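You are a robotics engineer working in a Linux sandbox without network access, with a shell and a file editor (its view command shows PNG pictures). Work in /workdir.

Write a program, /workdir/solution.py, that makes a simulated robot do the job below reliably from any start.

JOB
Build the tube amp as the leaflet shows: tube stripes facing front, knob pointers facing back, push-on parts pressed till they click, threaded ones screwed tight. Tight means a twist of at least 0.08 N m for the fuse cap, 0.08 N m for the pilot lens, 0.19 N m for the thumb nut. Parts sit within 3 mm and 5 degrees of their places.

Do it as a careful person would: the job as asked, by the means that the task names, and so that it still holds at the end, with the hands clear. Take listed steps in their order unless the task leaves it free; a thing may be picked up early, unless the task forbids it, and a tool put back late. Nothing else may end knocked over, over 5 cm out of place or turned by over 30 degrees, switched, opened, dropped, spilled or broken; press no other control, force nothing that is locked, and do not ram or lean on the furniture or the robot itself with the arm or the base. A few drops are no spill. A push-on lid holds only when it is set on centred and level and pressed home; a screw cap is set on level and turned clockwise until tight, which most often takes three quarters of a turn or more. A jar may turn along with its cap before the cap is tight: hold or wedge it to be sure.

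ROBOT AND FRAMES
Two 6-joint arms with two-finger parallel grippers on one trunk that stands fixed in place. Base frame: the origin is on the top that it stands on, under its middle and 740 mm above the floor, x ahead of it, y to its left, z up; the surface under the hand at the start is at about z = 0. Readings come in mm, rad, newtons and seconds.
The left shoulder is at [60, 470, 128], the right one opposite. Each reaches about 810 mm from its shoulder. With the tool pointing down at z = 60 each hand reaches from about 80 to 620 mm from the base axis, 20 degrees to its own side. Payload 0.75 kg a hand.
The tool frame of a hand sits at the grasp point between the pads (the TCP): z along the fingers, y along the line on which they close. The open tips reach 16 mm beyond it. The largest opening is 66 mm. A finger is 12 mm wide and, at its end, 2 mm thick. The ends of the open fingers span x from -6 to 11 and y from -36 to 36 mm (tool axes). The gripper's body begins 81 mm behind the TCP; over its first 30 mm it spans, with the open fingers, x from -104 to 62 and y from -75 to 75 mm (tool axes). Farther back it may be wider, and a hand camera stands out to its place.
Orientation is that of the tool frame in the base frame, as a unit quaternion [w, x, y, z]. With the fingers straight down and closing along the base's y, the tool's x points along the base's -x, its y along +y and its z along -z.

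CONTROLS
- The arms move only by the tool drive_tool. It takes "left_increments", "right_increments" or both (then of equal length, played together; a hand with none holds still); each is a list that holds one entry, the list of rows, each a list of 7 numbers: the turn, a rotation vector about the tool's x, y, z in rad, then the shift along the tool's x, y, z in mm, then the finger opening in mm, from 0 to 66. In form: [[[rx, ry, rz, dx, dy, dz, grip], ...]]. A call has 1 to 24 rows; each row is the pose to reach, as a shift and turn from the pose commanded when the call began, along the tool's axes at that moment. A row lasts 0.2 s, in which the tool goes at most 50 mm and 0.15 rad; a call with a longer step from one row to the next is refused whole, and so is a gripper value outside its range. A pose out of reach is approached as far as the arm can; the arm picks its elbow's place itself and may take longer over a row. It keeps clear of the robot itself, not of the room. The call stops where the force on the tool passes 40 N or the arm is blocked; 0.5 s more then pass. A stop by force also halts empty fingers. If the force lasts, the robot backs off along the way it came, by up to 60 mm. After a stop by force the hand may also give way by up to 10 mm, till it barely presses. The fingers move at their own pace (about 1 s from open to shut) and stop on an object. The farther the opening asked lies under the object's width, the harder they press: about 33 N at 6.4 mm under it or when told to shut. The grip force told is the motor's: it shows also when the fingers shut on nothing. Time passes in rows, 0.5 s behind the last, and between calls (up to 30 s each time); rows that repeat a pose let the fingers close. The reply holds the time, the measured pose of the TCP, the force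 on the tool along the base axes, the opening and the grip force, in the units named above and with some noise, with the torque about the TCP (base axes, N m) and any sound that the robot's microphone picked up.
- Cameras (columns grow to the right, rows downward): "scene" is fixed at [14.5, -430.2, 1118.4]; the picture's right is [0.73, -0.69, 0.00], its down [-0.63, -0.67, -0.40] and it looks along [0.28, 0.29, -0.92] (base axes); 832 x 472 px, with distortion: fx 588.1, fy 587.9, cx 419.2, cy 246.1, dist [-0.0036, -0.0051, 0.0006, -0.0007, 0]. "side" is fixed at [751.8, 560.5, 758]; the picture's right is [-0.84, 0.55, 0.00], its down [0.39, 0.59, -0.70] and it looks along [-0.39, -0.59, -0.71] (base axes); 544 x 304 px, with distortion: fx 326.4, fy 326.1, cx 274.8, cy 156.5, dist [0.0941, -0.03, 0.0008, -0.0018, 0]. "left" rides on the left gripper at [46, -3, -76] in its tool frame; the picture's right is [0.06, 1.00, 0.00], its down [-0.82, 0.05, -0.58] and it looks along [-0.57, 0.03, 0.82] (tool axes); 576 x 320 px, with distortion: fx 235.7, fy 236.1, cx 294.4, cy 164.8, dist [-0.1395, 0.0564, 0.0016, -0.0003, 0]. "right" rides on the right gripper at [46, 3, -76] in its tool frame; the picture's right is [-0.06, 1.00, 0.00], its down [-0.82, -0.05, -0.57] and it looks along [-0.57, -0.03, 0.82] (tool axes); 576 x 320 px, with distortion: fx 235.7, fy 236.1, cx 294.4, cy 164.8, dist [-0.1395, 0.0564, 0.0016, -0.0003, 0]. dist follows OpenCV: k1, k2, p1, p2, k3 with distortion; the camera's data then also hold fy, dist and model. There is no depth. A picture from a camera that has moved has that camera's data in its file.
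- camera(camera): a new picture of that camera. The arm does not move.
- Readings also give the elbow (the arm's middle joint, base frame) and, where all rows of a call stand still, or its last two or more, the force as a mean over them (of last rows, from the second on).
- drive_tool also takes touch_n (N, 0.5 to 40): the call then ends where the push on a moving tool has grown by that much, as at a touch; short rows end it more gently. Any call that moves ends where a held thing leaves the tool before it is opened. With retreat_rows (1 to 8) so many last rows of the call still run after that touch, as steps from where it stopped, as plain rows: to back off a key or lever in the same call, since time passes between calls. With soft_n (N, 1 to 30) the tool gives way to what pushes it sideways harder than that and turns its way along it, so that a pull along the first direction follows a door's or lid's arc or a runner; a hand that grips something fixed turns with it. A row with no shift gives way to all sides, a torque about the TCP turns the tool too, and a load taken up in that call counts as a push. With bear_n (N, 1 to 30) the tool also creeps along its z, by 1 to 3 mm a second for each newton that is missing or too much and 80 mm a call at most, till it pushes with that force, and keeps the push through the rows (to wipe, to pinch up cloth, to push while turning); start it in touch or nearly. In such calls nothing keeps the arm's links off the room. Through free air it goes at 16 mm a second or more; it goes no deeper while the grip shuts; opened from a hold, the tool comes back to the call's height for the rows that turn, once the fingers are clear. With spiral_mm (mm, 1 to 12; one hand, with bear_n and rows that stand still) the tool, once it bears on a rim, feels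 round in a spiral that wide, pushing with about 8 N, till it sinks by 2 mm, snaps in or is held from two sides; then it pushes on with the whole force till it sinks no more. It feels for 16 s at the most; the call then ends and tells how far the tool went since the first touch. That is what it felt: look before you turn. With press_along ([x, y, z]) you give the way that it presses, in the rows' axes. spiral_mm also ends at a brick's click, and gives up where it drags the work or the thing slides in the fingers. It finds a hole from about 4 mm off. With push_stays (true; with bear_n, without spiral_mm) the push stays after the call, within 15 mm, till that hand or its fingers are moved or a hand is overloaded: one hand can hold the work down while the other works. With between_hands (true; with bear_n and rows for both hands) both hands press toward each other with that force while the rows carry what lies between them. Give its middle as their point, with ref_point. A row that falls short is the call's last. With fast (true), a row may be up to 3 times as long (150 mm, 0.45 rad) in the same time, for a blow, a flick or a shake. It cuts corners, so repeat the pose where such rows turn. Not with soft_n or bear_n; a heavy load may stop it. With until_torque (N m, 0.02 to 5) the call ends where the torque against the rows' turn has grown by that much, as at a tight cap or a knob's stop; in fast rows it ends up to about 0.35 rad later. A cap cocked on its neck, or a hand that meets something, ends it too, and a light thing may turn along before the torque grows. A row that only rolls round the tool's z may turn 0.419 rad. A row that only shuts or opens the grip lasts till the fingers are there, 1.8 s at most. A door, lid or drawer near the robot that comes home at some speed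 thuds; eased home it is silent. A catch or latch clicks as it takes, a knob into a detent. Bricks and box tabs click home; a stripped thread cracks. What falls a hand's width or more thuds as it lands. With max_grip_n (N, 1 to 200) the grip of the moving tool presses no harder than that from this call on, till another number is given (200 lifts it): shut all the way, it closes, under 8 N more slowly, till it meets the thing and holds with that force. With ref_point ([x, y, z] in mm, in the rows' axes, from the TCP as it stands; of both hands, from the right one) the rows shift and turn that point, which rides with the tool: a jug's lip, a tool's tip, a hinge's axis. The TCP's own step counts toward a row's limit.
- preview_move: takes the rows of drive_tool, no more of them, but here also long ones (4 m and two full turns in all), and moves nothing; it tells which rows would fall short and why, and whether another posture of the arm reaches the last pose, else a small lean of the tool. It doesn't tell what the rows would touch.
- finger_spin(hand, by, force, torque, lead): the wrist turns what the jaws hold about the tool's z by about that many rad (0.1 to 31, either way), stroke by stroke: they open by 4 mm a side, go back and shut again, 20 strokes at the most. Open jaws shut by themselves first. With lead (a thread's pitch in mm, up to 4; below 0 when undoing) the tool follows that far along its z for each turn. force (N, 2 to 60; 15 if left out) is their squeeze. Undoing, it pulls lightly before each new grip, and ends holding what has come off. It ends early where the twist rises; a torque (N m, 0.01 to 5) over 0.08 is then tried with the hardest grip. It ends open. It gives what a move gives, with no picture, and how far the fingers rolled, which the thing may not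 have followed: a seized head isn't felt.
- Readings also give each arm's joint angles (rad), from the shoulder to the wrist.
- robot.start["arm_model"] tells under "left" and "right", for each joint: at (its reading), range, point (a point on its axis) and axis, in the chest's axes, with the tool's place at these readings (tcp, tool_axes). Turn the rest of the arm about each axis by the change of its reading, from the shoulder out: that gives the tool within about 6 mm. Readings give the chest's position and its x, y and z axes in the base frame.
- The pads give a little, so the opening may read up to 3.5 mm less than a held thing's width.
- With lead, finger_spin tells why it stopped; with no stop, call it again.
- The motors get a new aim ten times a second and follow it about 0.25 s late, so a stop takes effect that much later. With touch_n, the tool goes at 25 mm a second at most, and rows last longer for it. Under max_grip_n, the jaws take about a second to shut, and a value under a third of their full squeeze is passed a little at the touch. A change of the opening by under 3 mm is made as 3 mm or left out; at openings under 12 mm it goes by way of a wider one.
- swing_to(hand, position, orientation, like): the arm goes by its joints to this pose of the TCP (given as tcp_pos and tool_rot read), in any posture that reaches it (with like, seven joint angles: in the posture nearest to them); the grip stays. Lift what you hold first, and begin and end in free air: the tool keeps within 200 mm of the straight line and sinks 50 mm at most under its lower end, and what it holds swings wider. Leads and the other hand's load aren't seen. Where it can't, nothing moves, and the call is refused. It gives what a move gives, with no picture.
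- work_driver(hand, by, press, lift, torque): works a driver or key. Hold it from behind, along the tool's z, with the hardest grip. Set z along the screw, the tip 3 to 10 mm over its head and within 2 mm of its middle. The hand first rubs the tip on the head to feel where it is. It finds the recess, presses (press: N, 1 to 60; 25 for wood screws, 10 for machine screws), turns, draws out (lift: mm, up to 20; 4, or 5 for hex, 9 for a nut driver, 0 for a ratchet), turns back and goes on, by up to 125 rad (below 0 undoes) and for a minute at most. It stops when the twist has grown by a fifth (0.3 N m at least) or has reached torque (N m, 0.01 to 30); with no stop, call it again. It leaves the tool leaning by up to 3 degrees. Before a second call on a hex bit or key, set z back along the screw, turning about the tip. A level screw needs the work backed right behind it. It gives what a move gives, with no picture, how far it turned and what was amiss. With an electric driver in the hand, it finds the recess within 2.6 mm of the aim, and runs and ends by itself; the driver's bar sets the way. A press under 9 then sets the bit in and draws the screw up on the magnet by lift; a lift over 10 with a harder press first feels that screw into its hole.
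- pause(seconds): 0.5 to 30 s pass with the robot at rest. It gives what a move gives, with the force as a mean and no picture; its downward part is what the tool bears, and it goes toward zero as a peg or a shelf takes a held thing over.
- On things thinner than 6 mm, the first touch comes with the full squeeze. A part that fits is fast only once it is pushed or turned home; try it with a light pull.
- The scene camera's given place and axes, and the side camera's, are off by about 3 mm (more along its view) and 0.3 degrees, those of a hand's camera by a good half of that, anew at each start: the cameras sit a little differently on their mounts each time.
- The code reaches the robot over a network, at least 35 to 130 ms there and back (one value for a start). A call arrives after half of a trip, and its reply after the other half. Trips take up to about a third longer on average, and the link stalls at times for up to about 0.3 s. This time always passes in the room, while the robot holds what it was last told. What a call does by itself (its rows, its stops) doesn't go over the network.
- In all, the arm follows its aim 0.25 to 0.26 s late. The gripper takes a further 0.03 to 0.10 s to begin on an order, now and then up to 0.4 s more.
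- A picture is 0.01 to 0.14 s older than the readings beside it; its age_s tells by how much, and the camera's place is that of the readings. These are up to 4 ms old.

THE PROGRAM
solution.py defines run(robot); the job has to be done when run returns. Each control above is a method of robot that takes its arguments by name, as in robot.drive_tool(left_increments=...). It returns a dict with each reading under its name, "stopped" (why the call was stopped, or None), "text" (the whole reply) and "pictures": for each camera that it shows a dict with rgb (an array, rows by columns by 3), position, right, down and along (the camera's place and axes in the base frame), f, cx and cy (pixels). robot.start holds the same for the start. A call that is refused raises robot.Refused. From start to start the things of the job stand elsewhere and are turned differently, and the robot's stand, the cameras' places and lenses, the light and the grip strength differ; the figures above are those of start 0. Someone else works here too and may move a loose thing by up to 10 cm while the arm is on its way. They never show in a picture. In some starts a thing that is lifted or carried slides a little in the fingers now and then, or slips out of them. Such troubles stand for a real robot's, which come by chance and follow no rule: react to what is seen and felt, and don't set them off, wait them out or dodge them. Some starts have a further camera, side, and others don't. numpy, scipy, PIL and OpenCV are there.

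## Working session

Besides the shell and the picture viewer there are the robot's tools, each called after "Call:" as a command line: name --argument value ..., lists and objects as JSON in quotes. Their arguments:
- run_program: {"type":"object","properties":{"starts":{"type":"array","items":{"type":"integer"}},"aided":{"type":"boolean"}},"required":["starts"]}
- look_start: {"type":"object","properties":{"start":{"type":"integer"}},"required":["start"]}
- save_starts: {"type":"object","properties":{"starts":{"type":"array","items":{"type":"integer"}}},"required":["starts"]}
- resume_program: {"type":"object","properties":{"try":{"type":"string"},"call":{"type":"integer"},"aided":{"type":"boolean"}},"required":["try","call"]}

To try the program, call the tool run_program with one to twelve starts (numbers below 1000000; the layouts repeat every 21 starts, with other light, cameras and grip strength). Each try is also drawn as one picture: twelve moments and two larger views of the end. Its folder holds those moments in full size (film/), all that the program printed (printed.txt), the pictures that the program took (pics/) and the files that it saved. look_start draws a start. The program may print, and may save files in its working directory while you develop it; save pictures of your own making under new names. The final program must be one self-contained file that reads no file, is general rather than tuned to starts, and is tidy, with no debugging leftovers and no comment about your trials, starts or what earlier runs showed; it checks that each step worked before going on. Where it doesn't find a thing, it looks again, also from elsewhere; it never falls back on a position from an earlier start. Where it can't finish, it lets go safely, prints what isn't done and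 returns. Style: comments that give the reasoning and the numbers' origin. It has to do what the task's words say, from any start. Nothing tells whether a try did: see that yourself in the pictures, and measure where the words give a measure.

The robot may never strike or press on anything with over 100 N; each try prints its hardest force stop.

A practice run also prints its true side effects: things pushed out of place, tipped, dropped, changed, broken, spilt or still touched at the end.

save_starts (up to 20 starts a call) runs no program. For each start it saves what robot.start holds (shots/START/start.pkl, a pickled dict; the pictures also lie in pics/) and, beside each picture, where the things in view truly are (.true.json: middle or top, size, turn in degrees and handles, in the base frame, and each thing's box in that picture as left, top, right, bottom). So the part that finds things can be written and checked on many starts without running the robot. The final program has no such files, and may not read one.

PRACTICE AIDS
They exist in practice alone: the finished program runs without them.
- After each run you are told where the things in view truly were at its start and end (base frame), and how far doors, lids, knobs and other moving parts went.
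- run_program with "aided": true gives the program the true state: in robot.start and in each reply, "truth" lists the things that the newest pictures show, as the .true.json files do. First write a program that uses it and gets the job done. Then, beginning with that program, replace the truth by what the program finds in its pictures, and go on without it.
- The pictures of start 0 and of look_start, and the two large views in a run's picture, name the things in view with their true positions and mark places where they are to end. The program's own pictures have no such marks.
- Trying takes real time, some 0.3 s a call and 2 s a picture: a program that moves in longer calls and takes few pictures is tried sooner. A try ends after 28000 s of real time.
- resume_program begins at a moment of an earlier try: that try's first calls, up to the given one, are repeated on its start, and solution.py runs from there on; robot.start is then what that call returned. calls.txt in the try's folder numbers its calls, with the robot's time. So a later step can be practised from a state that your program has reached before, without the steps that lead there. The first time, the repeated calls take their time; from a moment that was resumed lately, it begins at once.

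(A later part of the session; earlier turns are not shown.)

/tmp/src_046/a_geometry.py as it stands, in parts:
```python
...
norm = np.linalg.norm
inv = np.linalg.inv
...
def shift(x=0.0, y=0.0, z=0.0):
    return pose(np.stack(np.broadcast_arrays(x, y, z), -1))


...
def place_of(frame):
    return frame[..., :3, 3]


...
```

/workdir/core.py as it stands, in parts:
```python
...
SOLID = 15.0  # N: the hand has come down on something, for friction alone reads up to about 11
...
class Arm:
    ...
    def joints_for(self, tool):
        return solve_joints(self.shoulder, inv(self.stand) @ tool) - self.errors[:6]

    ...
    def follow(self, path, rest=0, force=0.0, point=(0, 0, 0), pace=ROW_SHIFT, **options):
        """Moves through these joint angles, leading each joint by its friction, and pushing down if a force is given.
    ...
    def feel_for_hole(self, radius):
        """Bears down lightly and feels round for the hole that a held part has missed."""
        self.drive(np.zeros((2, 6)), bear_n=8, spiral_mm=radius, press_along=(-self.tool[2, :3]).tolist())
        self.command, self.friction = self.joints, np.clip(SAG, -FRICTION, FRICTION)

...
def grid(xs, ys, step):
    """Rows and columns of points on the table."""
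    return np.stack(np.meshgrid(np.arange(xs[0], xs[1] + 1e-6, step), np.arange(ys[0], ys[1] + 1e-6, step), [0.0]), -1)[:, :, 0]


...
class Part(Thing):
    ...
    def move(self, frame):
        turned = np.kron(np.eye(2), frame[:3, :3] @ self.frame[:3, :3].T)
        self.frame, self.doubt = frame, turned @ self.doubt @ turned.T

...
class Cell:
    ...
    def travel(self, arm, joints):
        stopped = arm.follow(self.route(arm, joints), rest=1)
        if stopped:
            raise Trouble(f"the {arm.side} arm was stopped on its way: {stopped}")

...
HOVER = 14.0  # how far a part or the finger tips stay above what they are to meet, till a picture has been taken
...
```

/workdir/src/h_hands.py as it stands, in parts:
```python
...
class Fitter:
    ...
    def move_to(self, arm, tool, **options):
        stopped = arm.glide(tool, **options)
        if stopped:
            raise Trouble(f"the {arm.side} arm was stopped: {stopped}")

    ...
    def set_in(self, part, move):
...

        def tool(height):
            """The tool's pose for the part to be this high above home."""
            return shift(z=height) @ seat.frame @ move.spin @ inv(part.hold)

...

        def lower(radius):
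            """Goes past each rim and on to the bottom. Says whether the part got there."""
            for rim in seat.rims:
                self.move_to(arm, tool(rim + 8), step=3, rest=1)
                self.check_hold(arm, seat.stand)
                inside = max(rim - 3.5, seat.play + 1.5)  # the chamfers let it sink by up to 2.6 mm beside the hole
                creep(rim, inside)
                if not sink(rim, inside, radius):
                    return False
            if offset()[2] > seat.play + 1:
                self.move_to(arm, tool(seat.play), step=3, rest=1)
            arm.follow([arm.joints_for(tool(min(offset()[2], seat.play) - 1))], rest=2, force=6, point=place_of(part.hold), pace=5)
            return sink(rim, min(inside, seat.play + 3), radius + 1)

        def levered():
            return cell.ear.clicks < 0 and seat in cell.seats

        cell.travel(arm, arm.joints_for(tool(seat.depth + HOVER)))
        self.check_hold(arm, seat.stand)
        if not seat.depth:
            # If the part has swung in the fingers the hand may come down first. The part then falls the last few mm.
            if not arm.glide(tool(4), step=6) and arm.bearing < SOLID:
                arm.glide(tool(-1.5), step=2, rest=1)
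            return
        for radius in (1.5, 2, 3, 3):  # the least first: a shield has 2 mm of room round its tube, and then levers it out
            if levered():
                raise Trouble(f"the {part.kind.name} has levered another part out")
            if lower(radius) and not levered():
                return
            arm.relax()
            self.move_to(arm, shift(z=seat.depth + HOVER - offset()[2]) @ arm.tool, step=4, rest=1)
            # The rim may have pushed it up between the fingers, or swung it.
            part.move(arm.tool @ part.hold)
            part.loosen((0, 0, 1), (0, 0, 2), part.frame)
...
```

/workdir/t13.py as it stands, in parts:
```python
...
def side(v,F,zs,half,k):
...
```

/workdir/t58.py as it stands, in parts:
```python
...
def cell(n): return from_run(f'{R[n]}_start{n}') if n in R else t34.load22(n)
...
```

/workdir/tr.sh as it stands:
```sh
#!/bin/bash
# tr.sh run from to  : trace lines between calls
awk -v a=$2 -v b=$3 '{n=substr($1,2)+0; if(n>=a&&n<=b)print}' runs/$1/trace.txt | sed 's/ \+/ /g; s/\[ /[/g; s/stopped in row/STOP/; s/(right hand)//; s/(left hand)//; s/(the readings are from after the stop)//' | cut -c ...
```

```bash
cd /workdir && ./tr.sh 048_start229 541 640 170 | head -150
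```

```text
[541] l exp_set_in>relax 1 t1002 p[-65.7 -58.8 118.4] w28.5 F[1.5 12.2 -1. ] Tz-0.03/-0.14 
[542] l exp_set_in>move_to 5 t1004 p[-65.8 -59.4 122.1] w28.5 F[-0.3 3. -5.6] Tz-0.01/-0.20 
[543] l exp_set_in>move_to 16 t1008 p[-65.7 -58.1 177.9] w28.5 F[1.6 0.3 -6.4] Tz-0.04/-0.18 
[544] l set_in>travel 2 t1008 p[-65.7 -61.2 185.1] w28.5 F[1.2 9.5 -3.2] Tz0.03/-0.13 
[545] look l tracked
[545] SIGHT True 0.84 moved [0.2 1.1 0. -0.8 -0. 0.4] TRUE-est [1. -2.3 0.6] tilt 1/1
[546] l lower>move_to 5 t1010 p[-63.8 -58.6 176.6] w28.5 F[-1.1 -2. 2.4] Tz0.00/0.17 
[547] look l tracked
[547] SIGHT True 0.89 moved [0.6 2.8 -0. -1.4 0.1 0.3] TRUE-est [1.5 -1.7 0.2] tilt 1/0
[548] l creep>move_to 4 t1012 p[-65.3 -59.9 174. ] w28.5 F[1.9 4.9 2. ] Tz-0.01/0.17 
[549] l creep>move_to 3 t1014 p[-63.9 -58.9 171. ] w28.5 F[-0.6 -3.5 1.8] Tz0.01/0.20 
[550] l creep>move_to 3 t1015 p[-65.4 -60.1 165.7] w28.5 F[1.4 14. -0.2] Tz-0.01/-0.10 
[551] l creep>move_to 3 t1016 p[-64.4 -60.2 164.6] w28.5 F[-0.5 -8.3 0.8] Tz0.02/0.20 
[552] l creep>move_to 3 t1017 p[-65.2 -60.1 163.6] w28.5 F[-0.4 -14.4 0.2] Tz0.02/-0.04 
[553] l creep>move_to 3 t1018 p[-65.2 -58.2 159.1] w28.5 F[-0.4 -7. -0.8] Tz0.00/0.03 
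[554] l lower>move_to 12 t1021 p[-63.5 -59.7 131.6] w28.5 F[-0.2 -2.9 3.3] Tz-0.03/0.23 
[555] look l tracked
[555] SIGHT True 0.81 moved [0.5 2.1 -0. -0.9 -0.2 0.2] TRUE-est [1.6 -2.1 -0.1] tilt 1/1
[556] l creep>move_to 4 t1023 p[-65.2 -59.6 125.1] w28.5 F[-0.7 6.8 2.4] Tz0.01/0.19 
[557] l creep>move_to 3 t1024 p[-64.5 -59.5 121.8] w28.5 F[-0.4 -6. 4.3] Tz0.01/0.12 
[558] l creep>move_to 2 t1025 p[-65.2 -59.1 121.9] w28.5 F[0.9 15.6 1.4] Tz-0.06/-0.11 
[559] l creep>move_to 3 t1026 p[-65.1 -60.2 121.6] w28.5 F[-0.4 12.8 2.2] Tz0.00/0.20 
[560] l peck>move_to 2 t1027 p[-65. -60.3 121.6] w28.5 F[-0.4 0.8 -3.3] Tz0.00/-0.07 
[561] l peck>move_to 2 t1028 p[-64.8 -58.7 123.4] w28.5 F[0.1 5.3 -3.7] Tz0.00/-0.23 
[562] l sink>peck 9 t1030 p[-64.1 -58.7 121.7] w28.5 F[-2.2 -5.3 4.4] Tz0.02/0.20 
[563] l peck>move_to 2 t1032 p[-63.5 -59.5 123.3] w28.5 F[0.8 10.2 -1.8] Tz-0.04/-0.16 
[564] l sink>peck 9 t1034 p[-64.8 -60.5 121.9] w28.5 F[-1. -7. 8.3] Tz0.10/0.08 
[565] l peck>move_to 2 t1035 p[-63.9 -60. 123.8] w28.5 F[0.4 11.4 -1.7] Tz-0.02/-0.22 
[566] l sink>peck 9 t1037 p[-64.4 -60.1 121.8] w28.5 F[-0.9 4.9 6.1] Tz-0.01/0.05 
[567] l peck>move_to 2 t1038 p[-66.6 -59.5 122.3] w28.5 F[0.6 -1.3 -4. ] Tz-0.03/-0.16 
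[568] l sink>peck 5 t1040 p[-65.6 -59.4 119.2] w28.5 F[-2.1 -14.2 -0.3] Tz0.06/0.15 
[569] l creep>move_to 3 t1041 p[-65.5 -59.6 119.7] w28.5 F[1.3 10.8 -0.3] Tz0.03/-0.21 
[570] l peck>move_to 3 t1042 p[-65. -59.2 120.4] w28.5 F[-1. 1.9 -3.5] Tz-0.02/-0.10 
[571] l sink>peck 9 t1044 p[-63.7 -60.2 123. ] w28.5 F[0.2 13.5 -0.3] Tz-0.01/-0.02 
[572] l peck>move_to 2 t1046 p[-65.4 -59.8 124.9] w28.5 F[-0.7 -16. -1.5] Tz0.01/-0.19 
[573] l sink>peck 5 t1047 p[-65. -58.9 121.9] w28.5 F[-1.5 -13.8 0.2] Tz0.04/0.14 
[574] l peck>move_to 2 t1048 p[-63. -59.8 123.4] w28.5 F[-1.5 3.2 -4. ] Tz-0.01/0.14 
[575] l sink>peck 17 t1052 p[-63.5 -59.3 121.8] w28.5 F[0.2 -3.9 3.1] Tz0.05/0.01 
[576] l peck>move_to 3 t1053 p[-65.5 -58.5 122.3] w28.5 F[1.1 -0.4 -4.6] Tz-0.02/-0.18 
[577] l sink>peck 9 t1056 p[-66.5 -60. 121.5] w28.5 F[-1.2 -6.3 1.7] Tz0.02/0.25 
[578] l peck>move_to 2 t1056 p[-65.7 -59. 123.4] w28.5 F[0.9 2.2 -3.6] Tz-0.01/-0.14 
[579] l sink>peck 17 t1060 p[-64.9 -59.3 121.8] w28.5 F[-1.7 -8.2 5.3] Tz0.02/0.27 
[580] l peck>move_to 2 t1061 p[-65.1 -59.2 123.3] w28.5 F[1.3 11.2 -2.4] Tz-0.00/-0.21 
[581] l sink>peck 9 t1064 p[-67.1 -58.8 121.6] w28.5 F[-0.1 -2.6 2.5] Tz-0.00/-0.07 
[582] l peck>move_to 3 t1065 p[-64.7 -59.7 125.1] w28.5 F[-0.5 7.1 -4. ] Tz-0.04/-0.04 
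[583] l sink>peck 9 t1067 p[-63.1 -59.2 121.5] w28.5 F[-0.9 0.7 4.5] Tz0.07/-0.14 
[584] l peck>move_to 3 t1068 p[-64.9 -58.9 122.4] w28.5 F[0.9 7.3 -3.7] Tz0.00/-0.23 
[585] l sink>peck 9 t1071 p[-65.7 -59. 121.6] w28.5 F[3. 7.1 -0.4] Tz-0.02/-0.12 
[586] l peck>move_to 3 t1072 p[-64.5 -58.2 122. ] w28.5 F[-0.6 0. -3.8] Tz-0.07/-0.05 
[587] l sink>peck 9 t1074 p[-63.4 -58.4 123.4] w28.5 F[-2. -7.2 1.9] Tz0.05/0.18 
[588] l peck>move_to 2 t1075 p[-65. -57.5 127.2] w28.5 F[-0.3 -18.3 -2. ] Tz0.03/-0.20 
[589] l sink>peck 17 t1079 p[-64.2 -57.3 123.7] w28.5 F[0.1 3. 2.5] Tz0.03/0.19 
[590] l set_in>relax 2 t1080 p[-63.9 -57.3 124. ] w28.5 F[0.9 4. -2.5] Tz-0.01/-0.07 
[591] l set_in>move_to 15 t1084 p[-63.2 -57.5 180. ] w28.5 F[0.2 0.8 -5.7] Tz0.02/-0.22 
[592] look l tracked
[592] SIGHT True 0.91 moved [0.8 3.8 -0.1 -1.9 0.3 0.3] TRUE-est [2. -2.2 0.2] tilt 0/3
[593] l lower>move_to 4 t1086 p[-65.9 -58.7 183.5] w28.5 F[0. -3.5 3. ] Tz0.01/-0.06 
[594] look l tracked
[594] SIGHT True 0.96 moved [0.5 1.8 -0.1 -0.3 0.1 0. ] TRUE-est [1.7 -2.1 0.2] tilt 3/1
[595] l creep>move_to 5 t1088 p[-65.9 -59.5 178.3] w28.5 F[0.3 7. 1.2] Tz-0.02/0.04 
[596] l creep>move_to 4 t1089 p[-65.6 -60. 170.8] w28.5 F[0. 4.5 1.4] Tz-0.02/0.06 
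[597] l creep>move_to 3 t1090 p[-65.1 -59.9 165.6] w28.5 F[-1.2 -14.3 -0.9] Tz0.03/0.16 
[598] l creep>move_to 3 t1091 p[-65.5 -59.4 162.8] w28.5 F[-1. -17.5 -0.8] Tz-0.01/0.23 
[599] l creep>move_to 2 t1092 p[-66. -59.1 160.5] w28.5 F[0.3 5. 0.9] Tz-0.00/-0.02 
[600] l lower>move_to 12 t1095 p[-65.7 -59.3 131.6] w28.5 F[-1.8 -4.3 2.7] Tz0.01/0.23 
[601] look l tracked
[601] SIGHT False 0.00 moved [0. 0. 0. 0. 0. 0.] TRUE-est [1.7 -1.5 0.4] tilt 2/1
[602] l creep>move_to 4 t1097 p[-65.2 -59.3 125.8] w28.5 F[0.1 12.4 0.8] Tz-0.05/-0.05 
[603] l creep>move_to 3 t1098 p[-65.1 -59.2 124.6] w28.5 F[-1.1 -3.6 3.3] Tz0.02/0.14 
[604] l creep>move_to 3 t1099 p[-65.7 -60. 122. ] w28.5 F[-0.9 -5. 4.2] Tz0.08/0.22 
[605] l creep>move_to 3 t1100 p[-65.7 -59.7 122. ] w28.5 F[1.3 15.5 1.9] Tz0.03/-0.22 
[606] l creep>move_to 3 t1102 p[-65.4 -59.8 122. ] w28.5 F[-3.2 -3.7 6.8] Tz0.02/0.22 
[607] l peck>move_to 2 t1102 p[-65.4 -58.6 121.7] w28.5 F[-0.1 7. -3.8] Tz-0.04/-0.25 
[608] l peck>move_to 3 t1104 p[-65.6 -60. 122.2] w28.5 F[0.2 -4.6 -2.7] Tz0.04/0.18 
[609] l sink>peck 9 t1106 p[-65.8 -59.6 121.9] w28.5 F[-0.3 -7.1 1.3] Tz-0.01/0.12 
[610] l peck>move_to 2 t1107 p[-64.3 -58.9 122.5] w28.5 F[-2. 5.6 -4.6] Tz0.03/-0.26 
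[611] l sink>peck 9 t1109 p[-64.8 -59.3 122. ] w28.5 F[-0.9 -9.1 2.4] Tz-0.03/0.23 
[612] l peck>move_to 3 t1110 p[-66. -58.2 122.2] w28.5 F[-0.9 -8.5 -3. ] Tz-0.03/-0.18 
[613] l sink>peck 5 t1112 p[-67.3 -59. 120.7] w28.5 F[-0.7 -13.8 -1.1] Tz0.02/0.22 
[614] l creep>move_to 3 t1113 p[-67.6 -59.3 120.8] w28.5 F[1.3 7.2 -0.3] Tz-0.01/-0.13 
[615] l creep>move_to 3 t1114 p[-67.5 -58.8 120.9] w28.5 F[0.8 10.9 0.6] Tz0.02/-0.21 
[616] l peck>move_to 3 t1116 p[-66.2 -58.2 123. ] w28.5 F[-0.1 -1.5 -2.9] Tz0.01/0.06 
[617] l sink>peck 5 t1117 p[-66. -59.3 122.2] w28.5 F[-0.9 -7.1 -0.1] Tz0.01/0.12 
[618] l peck>move_to 2 t1118 p[-65.6 -59.2 123. ] w28.5 F[0. -12.1 -1.8] Tz-0.02/0.06 
[619] l sink>peck 5 t1120 p[-67.8 -59. 121. ] w28.5 F[0.2 -16.6 1.5] Tz-0.03/0.30 
[620] l peck>move_to 3 t1121 p[-67.1 -58.9 122.4] w28.5 F[-0.1 1.5 -5.6] Tz-0.06/-0.10 
[621] l sink>peck 17 t1125 p[-65.4 -57.1 122.5] w28.5 F[0.8 7. 1.3] Tz-0.02/-0.06 
[622] l peck>move_to 2 t1126 p[-66.5 -58.6 125.3] w28.5 F[1.4 13.1 -2.1] Tz-0.07/-0.12 
[623] l sink>peck 9 t1128 p[-65.8 -59.3 123.1] w28.5 F[-0.1 -3. 3.4] Tz0.04/0.16 
[624] l peck>move_to 2 t1129 p[-66.1 -57.3 122. ] w28.5 F[0.7 0.9 -4.7] Tz0.00/-0.25 
[625] l sink>peck 9 t1131 p[-66.9 -59.1 121.1] w28.5 F[-1.8 -11.1 -0.9] Tz0.02/0.17 
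[626] l peck>move_to 3 t1132 p[-65.5 -60.8 127.6] w28.5 F[-0.3 19.5 -1.5] Tz0.10/-0.19 
[627] l sink>peck 9 t1135 p[-65.3 -60.8 124.3] w28.5 F[-1.6 3.5 2.1] Tz0.14/-0.05 
[628] l peck>move_to 2 t1136 p[-65.9 -60. 122.7] w28.5 F[0.6 -18.4 -3.2] Tz-0.02/0.16 
[629] l sink>peck 5 t1138 p[-66.4 -57.9 121.7] w28.5 F[-1.3 -16.6 -0.4] Tz0.04/0.18 
[630] l peck>move_to 3 t1139 p[-65. -57.4 124.1] w28.5 F[0.3 11.1 -1. ] Tz-0.03/-0.24 
[631] l sink>peck 5 t1140 p[-64.4 -57.9 124.3] w28.5 F[0. 15.7 0.6] Tz0.01/-0.13 
[632] l peck>move_to 2 t1141 p[-64.5 -60.1 130.7] w28.5 F[-0.9 11.7 0.6] Tz0.12/-0.04 
[633] l sink>peck 9 t1144 p[-65.8 -61.4 121.7] w28.5 F[-1.9 0.9 5.4] Tz0.19/0.17 
[634] l peck>move_to 3 t1145 p[-65.6 -61.2 122.2] w28.5 F[-1.2 6.1 -4.5] Tz0.02/-0.18 
[635] l sink>peck 5 t1146 p[-64.8 -61.2 121.6] w28.5 F[-2.1 -6.3 0.9] Tz-0.03/0.13 
[636] l peck>move_to 3 t1147 p[-64.5 -60.8 121.7] w28.5 F[-2. -14.9 -2.7] Tz-0.01/-0.19 
[637] l sink>peck 5 t1149 p[-64. -58.9 121.6] w28.5 F[-2.5 -18.3 0.9] Tz-0.06/0.22 
[638] l set_in>relax 1 t1150 p[-64. -58.9 121.6] w28.5 F[-3.1 -15.9 -1.5] Tz-0.07/0.23 
[639] l set_in>move_to 16 t1154 p[-61.5 -57.5 177.8] w28.5 F[-0.9 0.2 -5.8] Tz-0.03/-0.21 
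[640] look l tracked
[640] SIGHT True 0.93 moved [0.7 2.9 -0.1 -1.3 0.3 0.1] TRUE-est [1. -2.1 -0.4] tilt 1/2
```

```bash
cd /workdir && cat ed.py && cat > /tmp/e.py <<'EOF'
import sys; sys.path.insert(0,'/workdir')
from ed import *
f='src/h_hands.py'
s=open(f).read()
a=s.index("        def tool(height):\n")
b=s.index("        def lower(radius):\n")
new='''        def tool(height, aside=(0, 0)):
            """The tool's pose for the part to be this high above home, and so far to the side."""
            return shift(*aside, height) @ seat.frame @ move.spin @ inv(part.hold)

        def offset():
            return place_of(arm.tool @ part.hold - seat.frame)

        def levered():
            return cell.ear.clicks < 0 and seat in cell.seats

        def creep(rim, level, aside=(0, 0)):
            """Comes down in short steps, each aimed anew, for a long one ends up to 3 mm aside if the rim holds the part
            back. Ends below the level, or where the part lags by more than a sticking joint would make it."""
            lag = 0
            for _ in range(12):
                before = offset()[2]
                step = np.clip((before - rim) / 2.5, 2, 6)
                self.move_to(arm, tool(before - step, aside), step=2, rest=1)
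                lag = max(lag + offset()[2] - (before - step), 0) * (offset()[2] < rim + 2.5)
                if offset()[2] < level or lag > 2.5 or arm.bearing > SOLID:
                    return

        def rub(rim, level, radius):
            """Slides the part lightly over the rim, each time to where the hole now most likely is.
            Under the 8 N of the robot's own spiral a shield tilts, and so levers its tube out."""
            places = grid((-3, 3), (-3, 3), 0.2).reshape(-1, 3)[:, :2]
            chances = np.exp(-(norm(places, axis=1) / radius) ** 2)
            tried, top, lead = offset()[:2], offset()[2], np.zeros(2)
            self.move_to(arm, shift(z=4) @ arm.tool, step=3)
            for count in range(24):
                chances *= 1 - 0.8 * np.exp(-(norm(places - tried, axis=1) / 0.7) ** 2)  # the socket catches within 0.7 mm
                place = places[chances.argmax()]
                if not count:
                    self.move_to(arm, tool(top + 2.5, place), step=3, rest=1)
                arm.follow([arm.joints_for(tool(top - 0.7, place + lead))], rest=1, force=3, point=place_of(part.hold), pace=3)
                tried = offset()[:2]
                lead = np.clip(lead + 0.5 * (place - tried), -1.5, 1.5)  # makes up for what the sticking joints fall short
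                if offset()[2] < top - 1.3:
                    creep(rim, level, tried)
                    if offset()[2] < level:  # the hole has shown where the part truly is
                        part.hold = inv(arm.tool) @ shift(*-tried) @ arm.tool @ part.hold
                        return
                    top = min(top, offset()[2])
                    self.move_to(arm, shift(z=4) @ arm.tool, step=3)
                if levered():
                    return

        def sink(rim, level, radius):
            """Seeks the hole if the part is above the level, unless the hand has strayed so far that aiming
            anew is better. Says whether it got below."""
            if offset()[2] > level and norm(offset()[:2]) < radius + 0.8:
                if seat.sleeve:
                    rub(rim, level, radius)
                else:
                    arm.feel_for_hole(radius)
            return offset()[2] < level and norm(offset()[:2]) < 5  # farther off, it has only slipped down beside the hole

'''
s=s[:a]+new+s[b:]
old='''        def levered():
            return cell.ear.clicks < 0 and seat in cell.seats

        cell.travel(arm, arm.joints_for(tool(seat.depth + HOVER)))'''
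assert s.count(old)==1
s=s.replace(old,"        cell.travel(arm, arm.joints_for(tool(seat.depth + HOVER)))")
old="        for radius in (1.5, 2, 3, 3):  # the least first: a shield has 2 mm of room round its tube, and then levers it out\n"
assert old in s
s=s.replace(old,"        for radius in (1.5, 2, 3, 3):  # the aim is mostly good to a millimetre, and a narrow search drags least\n")
open(f,'w').write(s)
EOF
python3 /tmp/e.py && grep -n "def shift" -A6 src/a_geometry.py && cat x/dev.py | head -120
```

```text
import os;os.chdir('/workdir')
def sub(f,a,b,n=1):
    s=open(f).read();assert s.count(a)>=1,(f,a);open(f,'w').write(s.replace(a,b) if n==0 else s.replace(a,b,n))
def between(f,a,b,new):
    s=open(f).read();i=s.index(a);j=s.index(b,i) if b else len(s);open(f,'w').write(s[:i]+new+s[j:])
44:def shift(x=0.0, y=0.0, z=0.0):
45-    return pose(np.stack(np.broadcast_arrays(x, y, z), -1))
46-
47-
48-def rotation(vector):
49-    vector = np.asarray(vector, float)
50-    return Rotation.from_rotvec(vector.reshape(-1, 3)).as_matrix().reshape(vector.shape[:-1] + (3, 3))


# ---- development wrapper: logs pictures, calls and state
import pickle,time,sys,os,json,traceback,builtins
np.set_printoptions(precision=1,suppress=True,linewidth=220)
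def wrap(a): return (a+np.pi)%(2*np.pi)-np.pi
LOG=[];MOT=[];SNAP=[];TR=open('trace.txt','w') if __name__!='core' else sys.stdout;DEV={}
TNAMES={'tube shield':'shield','filter capacitor':'capacitor','power tube':'power tube','rectifier tube':'rectifier','small tube':'small tube','amp knob':'knob','tube guard':'guard'}
def trace(*a): print(f"[{DEV['robot'].n}]",*a,file=TR,flush=True)
def things(r):
    t=r.get('truth');return t if isinstance(t,list) or t is None else t['things']
def extra(r):
    L=[l for l in r['text'].split('\n') if not l.startswith(('left_','right_','time','chest','truth','stops so')) and 'joints allow' not in l]
    return ' | '.join(l[:300].split('; the commanded')[0] for l in L if l.strip())
def stack(): return '>'.join(f.name for f in traceback.extract_stack() if f.filename==stack.__code__.co_filename and f.name not in('stack','call','run','wrapped','drive','follow','glide','<lambda>','run0','<module>','logged_look'))
class Logged:
    def __init__(s,robot): s.r=robot;s.start=robot.start;s.n=0;s.last=robot.start;s.truth=things(robot.start);DEV['robot']=s
    def __getattr__(s,name):
        f=getattr(s.r,name)
        if name=='Refused': return f
        def call(**kw):
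            r=f(**kw);s.n+=1;s.truth=things(r) or s.truth
            if name!='camera':
                s.last=r;h='left' if 'left_increments' in kw else 'right';o={k:(np.round(v,2).tolist() if isinstance(v,list) else v) for k,v in kw.items() if 'increments' not in k}
                a=DEV['cell'].arms[h=='right'] if 'cell' in DEV else None;rows=kw.get(h+'_increments',[[]])[0]
                q=r[h+'_tool_rot'];MOT.append(dict(n=s.n,h=h,rows=rows,o=o,name=name,r={k:r[k] for k in r if k.startswith(h) or k in('stopped','time')},tag=stack(),text=extra(r)))
                q=r[h+'_tool_rot'];R=Rotation.from_quat([*q[1:],q[0]]).as_matrix();T=a.tool_at(solve_joints(a.shoulder,pose(r[h+'_tcp_pos'],R))) if a else np.eye(4)
                if a and a.__dict__.get('errors') is not None and DEV['cell'].chassis.frame is not None: T=inv(DEV['cell'].chassis.frame)@T
                trace('   ',h[0],'>'.join(stack().split('>')[-2:]),len(rows),o or '',f"t{r['time']:.0f} p{place_of(T)} w{r[h+'_width']} F{np.array(r[h+'_ft_force'])} Tz{np.dot(r[h+'_wrist_torque'],R[:,2]):.2f}/{r[h+'_wrist_torque'][2]:.2f}",extra(r))
            return r
        return call
def state(c):
    j=DEV.get('job');S=j.seats if j else []
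    return dict(call=DEV['robot'].n,arms=[{k:np.copy(getattr(a,k)) for k in('errors','doubt','friction','opening','command')} for a in c.arms],
      stands=[(s.frame,s.doubt) for s in(c.chassis,*c.boards,c.leaflet)],unseen=bool(c.unseen),mistakes=[(k.name,p) for k,p in c.mistakes],fast=[s.fast for s in S],
      parts=[dict(kind=p.kind.name,frame=p.frame,doubt=p.doubt.copy(),hold=p.hold,seat=S.index(p.seat) if p.seat else None,marked=isinstance(p.shape,Marked),sure=p.sure) for p in c.parts])
def restore(j,st):
    c=j.cell
    for a,d in zip(c.arms,st['arms']):
        for k in('errors','doubt','friction','opening'): v=d[k];setattr(a,k,v if v.ndim else float(v))
        a.command=a.joints+a.friction-SAG
    for s,(f,d) in zip((c.chassis,*c.boards,c.leaflet),st['stands']): s.frame,s.doubt=f,d
    c.parts=[];c.unseen=[]
    for s,f in zip(j.seats,st.get('fast',[])): s.fast=f
    for d in st['parts']:
        p=Part(KINDS[d['kind']],d['frame']);p.doubt=d['doubt'];p.sure=d.get('sure',d['seat'] is not None);c.parts.append(p)
        if d['marked']: p.shape=Marked(p.kind.shape)
        if d['seat'] is not None: p.seat=j.seats[d['seat']];p.seat.part=p
    c.mistakes=[(KINDS[k],p) for k,p in st.get('mistakes',[])]
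def begin(robot,resume=None):
    """resume=(try folder, call): the state saved at that call"""
    robot=Logged(robot)
    if resume:
        now=robot.start;robot.start=pickle.load(open(f"/workdir/shots/{int(resume[0].split('start')[1])%21}/start.pkl",'rb'))
        d=pickle.load(open(f'/workdir/runs/{resume[0]}/log.pkl','rb'));pics={k:dict(p,rgb=robot.start['pictures'][k]['rgb']) for k,p in d['start']['pictures'].items() if k!='side'};robot.start=dict(robot.start,**d['start']);robot.start['pictures']=pics;robot.n=resume[1]
    j=Job(robot)
    if resume:
        r=robot.pause(seconds=0.5)
        for a in j.cell.arms: a.note(r)
        restore(j,[s for s in d['log']+d['snap'] if s['call']==resume[1]][-1]);SNAP.extend(s for s in d['snap'] if s['call']<=resume[1])
    return j
def snap(j): SNAP.append(state(j.cell));dump()
_jinit=Job.__init__
def _j(j,robot): _jinit(j,robot);DEV['job']=j
Job.__init__=_j
def where(p,s):
    f=inv(s.frame)@p.frame;return f"rel{place_of(f)} tilt{np.degrees(angle_between(axis_of(f),Z)):.1f} yaw{np.degrees(yaw_of(f)):.0f}"
def wrap_method(cls,name,after):
    f=getattr(cls,name)
    def wrapped(self,*a,**k):
        try: r=f(self,*a,**k)
        except Trouble as e: trace(name.upper(),'TROUBLE',e);raise
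        try: trace(name.upper(),after(self,r,*a,**k))
        except Exception as e: trace('devbug',repr(e))
        return r
    setattr(cls,name,wrapped)
def tilt_of(T): return round(np.degrees(angle_between(axis_of(T),-Z)))
wrap_method(Cell,'inspect',lambda c,r,p:f"{'' if r else 'TROUBLE the '}{describe(p)} {truth_of(p)}")
wrap_method(Cell,'examine',lambda c,r,p,v:f"{p.kind.name} v{len(v)} {[round(100*x) for x in r]}")
wrap_method(Planner,'plan',lambda s,m,p,seat:f"{p.kind.name} {m.arm.side} cost {m.cost:.1f} tilt {tilt_of(p.frame@m.grasp)}/{tilt_of(m.seat.frame@m.spin@m.grasp)} at {apply(m.grasp,[[PAD,0,7.5]])[0]} to {'seat' if m.seat is seat else place_of(m.seat.frame)} stroke {m.stroke:.1f}")
wrap_method(Planner,'plan_stroke',lambda s,m,p:f"{m.arm.side} cost {m.cost:.1f} tilt {tilt_of(m.grasp)} stroke {m.stroke:.1f}")
wrap_method(Fitter,'sight',lambda s,r,p,v,*a:f"{r} {getattr(p,'share',0) or 0:.2f} moved {getattr(p,'moved',0)} {where(p,p.seat) if p.seat else ''} {truth_of(p)}")
_refine=Thing.refine
def _r(t,*a,**k):
    f=t.frame;t.share=_refine(t,*a,**k);d=twist_between(f,t.frame);t.moved=np.r_[np.degrees(d[:3]),d[3:]];return t.share
Thing.refine=_r
_look=Cell.look
def logged_look(c,arm):
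    v=_look(c,arm);LOG.append(dict(state(c),side=arm.side,frame=v.frame,vdoubt=v.doubt,joints=v.joints,tracked=v.tracked,width=arm.width,tool=arm.tool,tag=stack(),truth=DEV['robot'].truth))
    trace('  look',arm.side[0],'tracked' if v.tracked else '');return v
Cell.look=logged_look
_init=Cell.__init__
def _i(c,robot): _init(c,robot);DEV['cell']=c
Cell.__init__=_i
def truth_of(p,frame=None):
    c=DEV['cell'];T=DEV['robot'].truth
    if not T: return ''
    DEV['tc']=tc=([t for t in T if t['name']=='amp chassis'] or [DEV.get('tc')])[0]
    if tc is None: return ''
    g=c.chassis.frame@inv(shift(*tc['centre'][:2])@turn(Z,rad(tc['yaw']))@shift(0,1));f=inv(g)@(p.frame if frame is None else frame)
    mid=apply(f,[[0,0,p.kind.height/2]])[0];ts=sorted([t for t in T if TNAMES.get(t['name'])==p.kind.name],key=lambda t:norm(mid-t['centre']))
    if not ts or norm(mid-ts[0]['centre'])>60: return ''
    t=ts[0];return f"TRUE-est {t['centre']-mid} tilt {t['tilt']}/{np.degrees(angle_between(axis_of(f),Z)):.0f}"+(f" yaw {np.degrees(wrap(rad(t['yaw'])-yaw_of(f))):.0f}" if p.kind.marked or not p.kind.round else '')
def describe(p): return f"{p.kind.name}@{p.core.round()} ax{(axis_of(p.frame)*100).round()}"
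def dump(): pickle.dump(dict(log=LOG,mot=MOT,snap=SNAP,start={k:x if k!='pictures' else {n:{a:b for a,b in p.items() if a!='rgb'} for n,p in x.items()} for k,x in DEV['robot'].start.items()}),open('log.pkl','wb'))
def held(arm):
    p=arm.part;f=arm.tool@p.hold;return f
def rel(f,s): f=inv(s.frame)@f;return f"rel{place_of(f)} tilt{np.degrees(angle_between(axis_of(f),Z)):.1f} yaw{np.degrees(yaw_of(f)):.0f}"
wrap_method(Fitter,'set_in',lambda s,r,p,m:rel(held(m.arm),m.seat))
wrap_method(Fitter,'press',lambda s,r,a,*k:f"{r} "+(rel(held(a),a.part.seat) if a.part else ''))
wrap_method(Fitter,'stroke',lambda s,r,a,p,*k:f"{r} "+rel(held(a),p.seat))
wrap_method(Planner,'plan_push',lambda s,r,p:f"{describe(p)} {r[0].side} tilt {tilt_of(r[1])} at {place_of(r[1])} push {r[2]}")
wrap_method(Planner,'plan_press',lambda s,r,p,o:f"{r[0].side} tilt {tilt_of(r[1])}")
wrap_method(Cell,'read_mark',lambda c,r,p:f"{r if r is None else round(np.degrees(r),1)} {where(p,p.seat)} {truth_of(p)}")
wrap_method(Part,'match',lambda p,r,v,s:f"v{len(v)} {r[0]:.2f} {r[1]:.2f}"+(' '+where(p,p.seat) if p.seat else ''))
```

```bash
cd /workdir && cat src/a_geometry.py src/b_body.py
```

```text
"""Builds the tube amp of the leaflet with two arms.

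Units are mm, rad, N and s. A pose is a 4 x 4 matrix; "world" is the base frame as the cameras see it.
"""
import itertools
from contextlib import suppress
from dataclasses import dataclass

import cv2
import numpy as np
from scipy.linalg import block_diag
from scipy.spatial.transform import Rotation

# ------------------------------------------------------------------------------------------------
# Geometry
# ------------------------------------------------------------------------------------------------

X, Y, Z = np.eye(3)
rad = np.radians
norm = np.linalg.norm
inv = np.linalg.inv


class Trouble(Exception):
    """A step did not work; its caller may try it again in another way."""


def unit(v):
    return v / np.maximum(norm(v, axis=-1, keepdims=True), 1e-12)


def angle_between(a, b):
    return np.arccos(np.clip((unit(a) * unit(b)).sum(-1), -1, 1))


def pose(position=(0, 0, 0), rotation=np.eye(3)):
    """One pose, or a stack of them."""
    position = np.asarray(position, float)
    out = np.zeros(np.broadcast_shapes(position.shape[:-1], rotation.shape[:-2]) + (4, 4))
    out[..., :3, :3], out[..., :3, 3], out[..., 3, 3] = rotation, position, 1
    return out


def shift(x=0.0, y=0.0, z=0.0):
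    return pose(np.stack(np.broadcast_arrays(x, y, z), -1))


def rotation(vector):
    vector = np.asarray(vector, float)
    return Rotation.from_rotvec(vector.reshape(-1, 3)).as_matrix().reshape(vector.shape[:-1] + (3, 3))


def rotation_vector(matrix):
    return Rotation.from_matrix(matrix.reshape(-1, 3, 3)).as_rotvec().reshape(matrix.shape[:-2] + (3,))


def turn(axis, angle):
    return pose(rotation=rotation(np.multiply.outer(angle, axis)))


def apply(frame, points):
    return np.asarray(points, float) @ np.swapaxes(frame[..., :3, :3], -1, -2) + frame[..., None, :3, 3]


def place_of(frame):
    return frame[..., :3, 3]


def axis_of(frame):
    return frame[..., :3, 2]


def yaw_of(frame):
    return np.arctan2(frame[..., 1, 0], frame[..., 0, 0])


def nudged(frame, twist):
    """The frame turned about its own origin and shifted, by (turn, shift) along the outer axes."""
    twist = np.asarray(twist, float)
    return pose(place_of(frame) + twist[..., 3:], rotation(twist[..., :3]) @ frame[..., :3, :3])


def twist_between(start, end):
    """The (turn, shift) for which nudged(start, ...) is end."""
    turned = rotation_vector(end[..., :3, :3] @ np.swapaxes(start[..., :3, :3], -1, -2))
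    return np.concatenate([turned, place_of(end) - place_of(start)], -1)


def aligned(frame, direction):
    """The frame with its z turned onto the direction by the shortest way."""
    about = np.cross(axis_of(frame), direction)
    return nudged(frame, np.r_[unit(about) * angle_between(axis_of(frame), direction), 0, 0, 0])


def skew(v):
    return np.array([[0, -v[2], v[1]], [v[2], 0, -v[0]], [-v[1], v[0], 0]])


def carried(offset):
    """Maps a twist at one point of a rigid body to the twist at a point that far from it."""
    out = np.eye(6)
    out[3:, :3] = -skew(offset)
    return out


def spread(degrees, mm):
    """A twist's covariance from the standard deviations of its turn and shift."""
    return np.diag(np.r_[rad(np.broadcast_to(degrees, 3)), np.broadcast_to(mm, 3)] ** 2)


@dataclass(eq=False)
class Solid:
    """A box, or a cylinder along its z, centred on its frame."""
    frame: np.ndarray
    half: np.ndarray
    round: bool = False

    def moved(self, frame):
        return Solid(frame @ self.frame, self.half, self.round)

    def local(self, points):
        return (points - place_of(self.frame)) @ self.frame[:3, :3]

    def distance(self, points):
        """Signed distance of the points from the surface."""
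        p = np.abs(self.local(points))
        if self.round:
            over = np.stack([np.hypot(p[..., 0], p[..., 1]), p[..., 2]], -1) - self.half[1:]
        else:
            over = p - self.half
        return norm(np.maximum(over, 0), axis=-1) + np.minimum(over.max(-1), 0)

    def hides(self, points, eye, grow=0.0):
        """Whether the line of sight from the eye passes through the solid before it reaches each point."""
        start, half = self.local(eye), self.half + grow
        ray = self.local(points) - start + 1e-9
        ends = np.stack([(-half - start) / ray, (half - start) / ray])
        enter, leave = ends.min(0).max(-1), ends.max(0).min(-1)
        if self.round:
            a, b = (ray[..., :2] ** 2).sum(-1), ray[..., :2] @ start[:2]
            root = np.sqrt(np.maximum(b * b - a * (start[:2] @ start[:2] - half[0] ** 2), 0))
            enter, leave = np.maximum(enter, (-b - root) / a), np.minimum(leave, (-b + root) / a)
        return (enter < leave) & (leave > 0) & ((1 - enter) * norm(ray, axis=-1) > 1.5 + 3 * max(grow, 0))


def box(xs, ys, zs):
    spans = np.array([xs, ys, zs], float)
    return Solid(pose(spans.mean(1)), np.abs(spans[:, 1] - spans[:, 0]) / 2)


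def cylinder(x, y, zs, radius):
    return Solid(shift(x, y, np.mean(zs)), np.array([radius, radius, abs(zs[1] - zs[0]) / 2]), True)


def clearance(solids, centres, radii):
    """The least gap between the solids and each set of spheres (centres: ... x n x 3)."""
    radii = np.broadcast_to(radii, centres.shape[-2])
    sets = centres.reshape(-1, len(radii), 3)
    gaps = np.full(len(sets), 25.0)  # larger gaps all count the same
    low, high = (sets - radii[:, None]).min(1), (sets + radii[:, None]).max(1)
    for solid in solids:
        reach = np.abs(solid.frame[:3, :3]) @ solid.half
        near = np.maximum(low - place_of(solid.frame) - reach, place_of(solid.frame) - reach - high).max(1) < np.maximum(gaps, 0)
        if near.any():
            gaps[near] = np.minimum(gaps[near], (solid.distance(sets[near]) - radii).min(1))
    return gaps.reshape(centres.shape[:-2])


# ------------------------------------------------------------------------------------------------
# The arms' and hands' shape
# ------------------------------------------------------------------------------------------------

# Link lengths as in robot.start["arm_model"], taken at zero angles: the upper arm has a crank.
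UPPER_ARM, CRANK, FOREARM, WRIST_TO_TCP = np.hypot(59.55, 300), np.arctan2(59.55, 300), 300.0, 199.8
JOINT_AXES = (Z, Y, Y, Z, Y, Z)
JOINT_LINKS = ((0, 0, 0), (0, 0, 0), (59.55, 0, 300), (0, 0, 200), (0, 0, 100), (0, 0, WRIST_TO_TCP))
# Inside the true ranges by about 0.12 rad, and away from the stretched elbow and the straight wrist.
JOINT_LOW = np.array([-2.0, -1.2, 0.45, -2.9, 0.22, -2.92])
JOINT_HIGH = np.array([2.0, 1.10, 2.9, 2.9, 2.08, 2.92])
HAND_DOWN = turn(Y, np.pi)
FULL_OPENING = 66.0
TIP, PAD = 16.0, 2.5  # the finger tips reach this far beyond the TCP, and their middle lies at this x

# A finger's sections from tip to root, measured in pictures of one hand taken by the other:
# z, x from, x to, and the inner and outer face counted from the tip's inner face.
FINGER = np.array([[16, -4, 8, 0, 2], [0, -8, 13, 1, 8], [-14, -12, 17, 2.5, 14], [-34, -20, 22, 4, 22],
                   [-55, -29, 32, 6, 27], [-78, -24, 26, 6, 27]], float)


def joint_frames(shoulder, joints):
    """The frame after each joint; the last one is the tool's."""
    frames, frame = [], pose(shoulder)
    for i, (axis, link) in enumerate(zip(JOINT_AXES, JOINT_LINKS)):
        frame = frame @ pose(link) @ turn(axis, joints[..., i])
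        frames.append(frame)
    return frames


def jacobian(shoulder, joints):
    """The tool's twist for a small turn of each joint."""
    frames = joint_frames(shoulder, joints)
    axes = np.array([frame[:3, :3] @ axis for frame, axis in zip(frames, JOINT_AXES)])
    levers = place_of(frames[-1]) - np.array([place_of(frame) for frame in frames])
    return np.hstack([axes, np.cross(axes, levers)]).T


def solve_joints(shoulder, tool):
    """Joint angles for the tool's poses with the elbow up and the wrist bent down; nan where out of reach."""
    x, y, z = np.moveaxis(place_of(tool) - WRIST_TO_TCP * axis_of(tool) - shoulder, -1, 0)
    out, far = np.hypot(x, y), np.sqrt(x * x + y * y + z * z)
    with np.errstate(invalid="ignore"):
        lift = np.arctan2(out, z) - CRANK - np.arccos((UPPER_ARM ** 2 + far ** 2 - FOREARM ** 2) / (2 * UPPER_ARM * far))
        elbow = np.pi + CRANK - np.arccos((UPPER_ARM ** 2 + FOREARM ** 2 - far ** 2) / (2 * UPPER_ARM * FOREARM))
    waist = np.arctan2(y, x)
    m = turn(Y, -np.nan_to_num(lift + elbow)) @ turn(Z, -waist) @ tool
    return np.stack([waist, lift, elbow, np.arctan2(m[..., 1, 2], m[..., 0, 2]),
                     np.arccos(np.clip(m[..., 2, 2], -1, 1)), np.arctan2(m[..., 2, 1], -m[..., 2, 0])], -1)


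def joint_slack(joints):
    """How far the tightest joint is inside its working range; below zero if it is outside.
    The wrist also keeps 50 mm off the waist's axis, over which the arm would whirl round."""
    out = UPPER_ARM * np.sin(joints[..., 1] + CRANK) + FOREARM * np.sin(joints[..., 1] + joints[..., 2])
    return np.nan_to_num(np.minimum(np.minimum(joints - JOINT_LOW, JOINT_HIGH - joints).min(-1), (out - 50) / 200), nan=-1.0)


def finger_spheres():
    """One finger, filled with spheres: rows of x, y from the inner face, z and radius."""
    rows = []
    for z in (15, 12, 8, 3, -3, -11, -21, -33, -47, -64):
        x0, x1, inner, outer = (np.interp(z, FINGER[::-1, 0], FINGER[::-1, i]) for i in range(1, 5))
        radius = (outer - inner) / 2
        count = int(np.clip(np.ceil((x1 - x0) / (2 * radius)), 3, 4))
        rows += [(x, inner + radius, z, radius) for x in np.linspace(x0 + radius, x1 - radius, count)]
    return np.array(rows)


FINGER_SPHERES = finger_spheres()
# Rail, hand camera, camera bracket opposite it and wrist. For their first 30 mm the task gives the bounds.
BODY_SPHERES = np.array([(x, y, -95, 19) for x in (-22, 11) for y in np.linspace(-60, 60, 7)]
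                        + [(32, 0, -86, 12), (49, 0, -85, 15), (-50, 0, -116, 18), (-66, 0, -116, 20)]
                        + [(x, y, z, 17) for x, z in ((-88, -102), (-97, -114), (-80, -124)) for y in (-9, 9)]
                        + [(0, 0, z, 37) for z in (-125, -150, -175, -200)], float)


def hand_spheres(opening):
    """The hand as spheres in tool axes: rows of x, y, z and radius."""
    finger = FINGER_SPHERES + [0, opening / 2, 0, 0]
    return np.vstack([finger, finger * [1, -1, 1, 1], BODY_SPHERES])


def arm_spheres(shoulder, joints):
    """Centres and radii of spheres that cover the forearm and the upper arm."""
    frames = joint_frames(shoulder, joints)
    root, elbow, wrist = (place_of(frames[i])[..., None, :] for i in (1, 2, 4))
    along = np.linspace(0, 1, 8)[:, None]
    return np.concatenate([root + along * (elbow - root), elbow + along * (wrist - elbow)], -2), np.full(16, 42.0)
```

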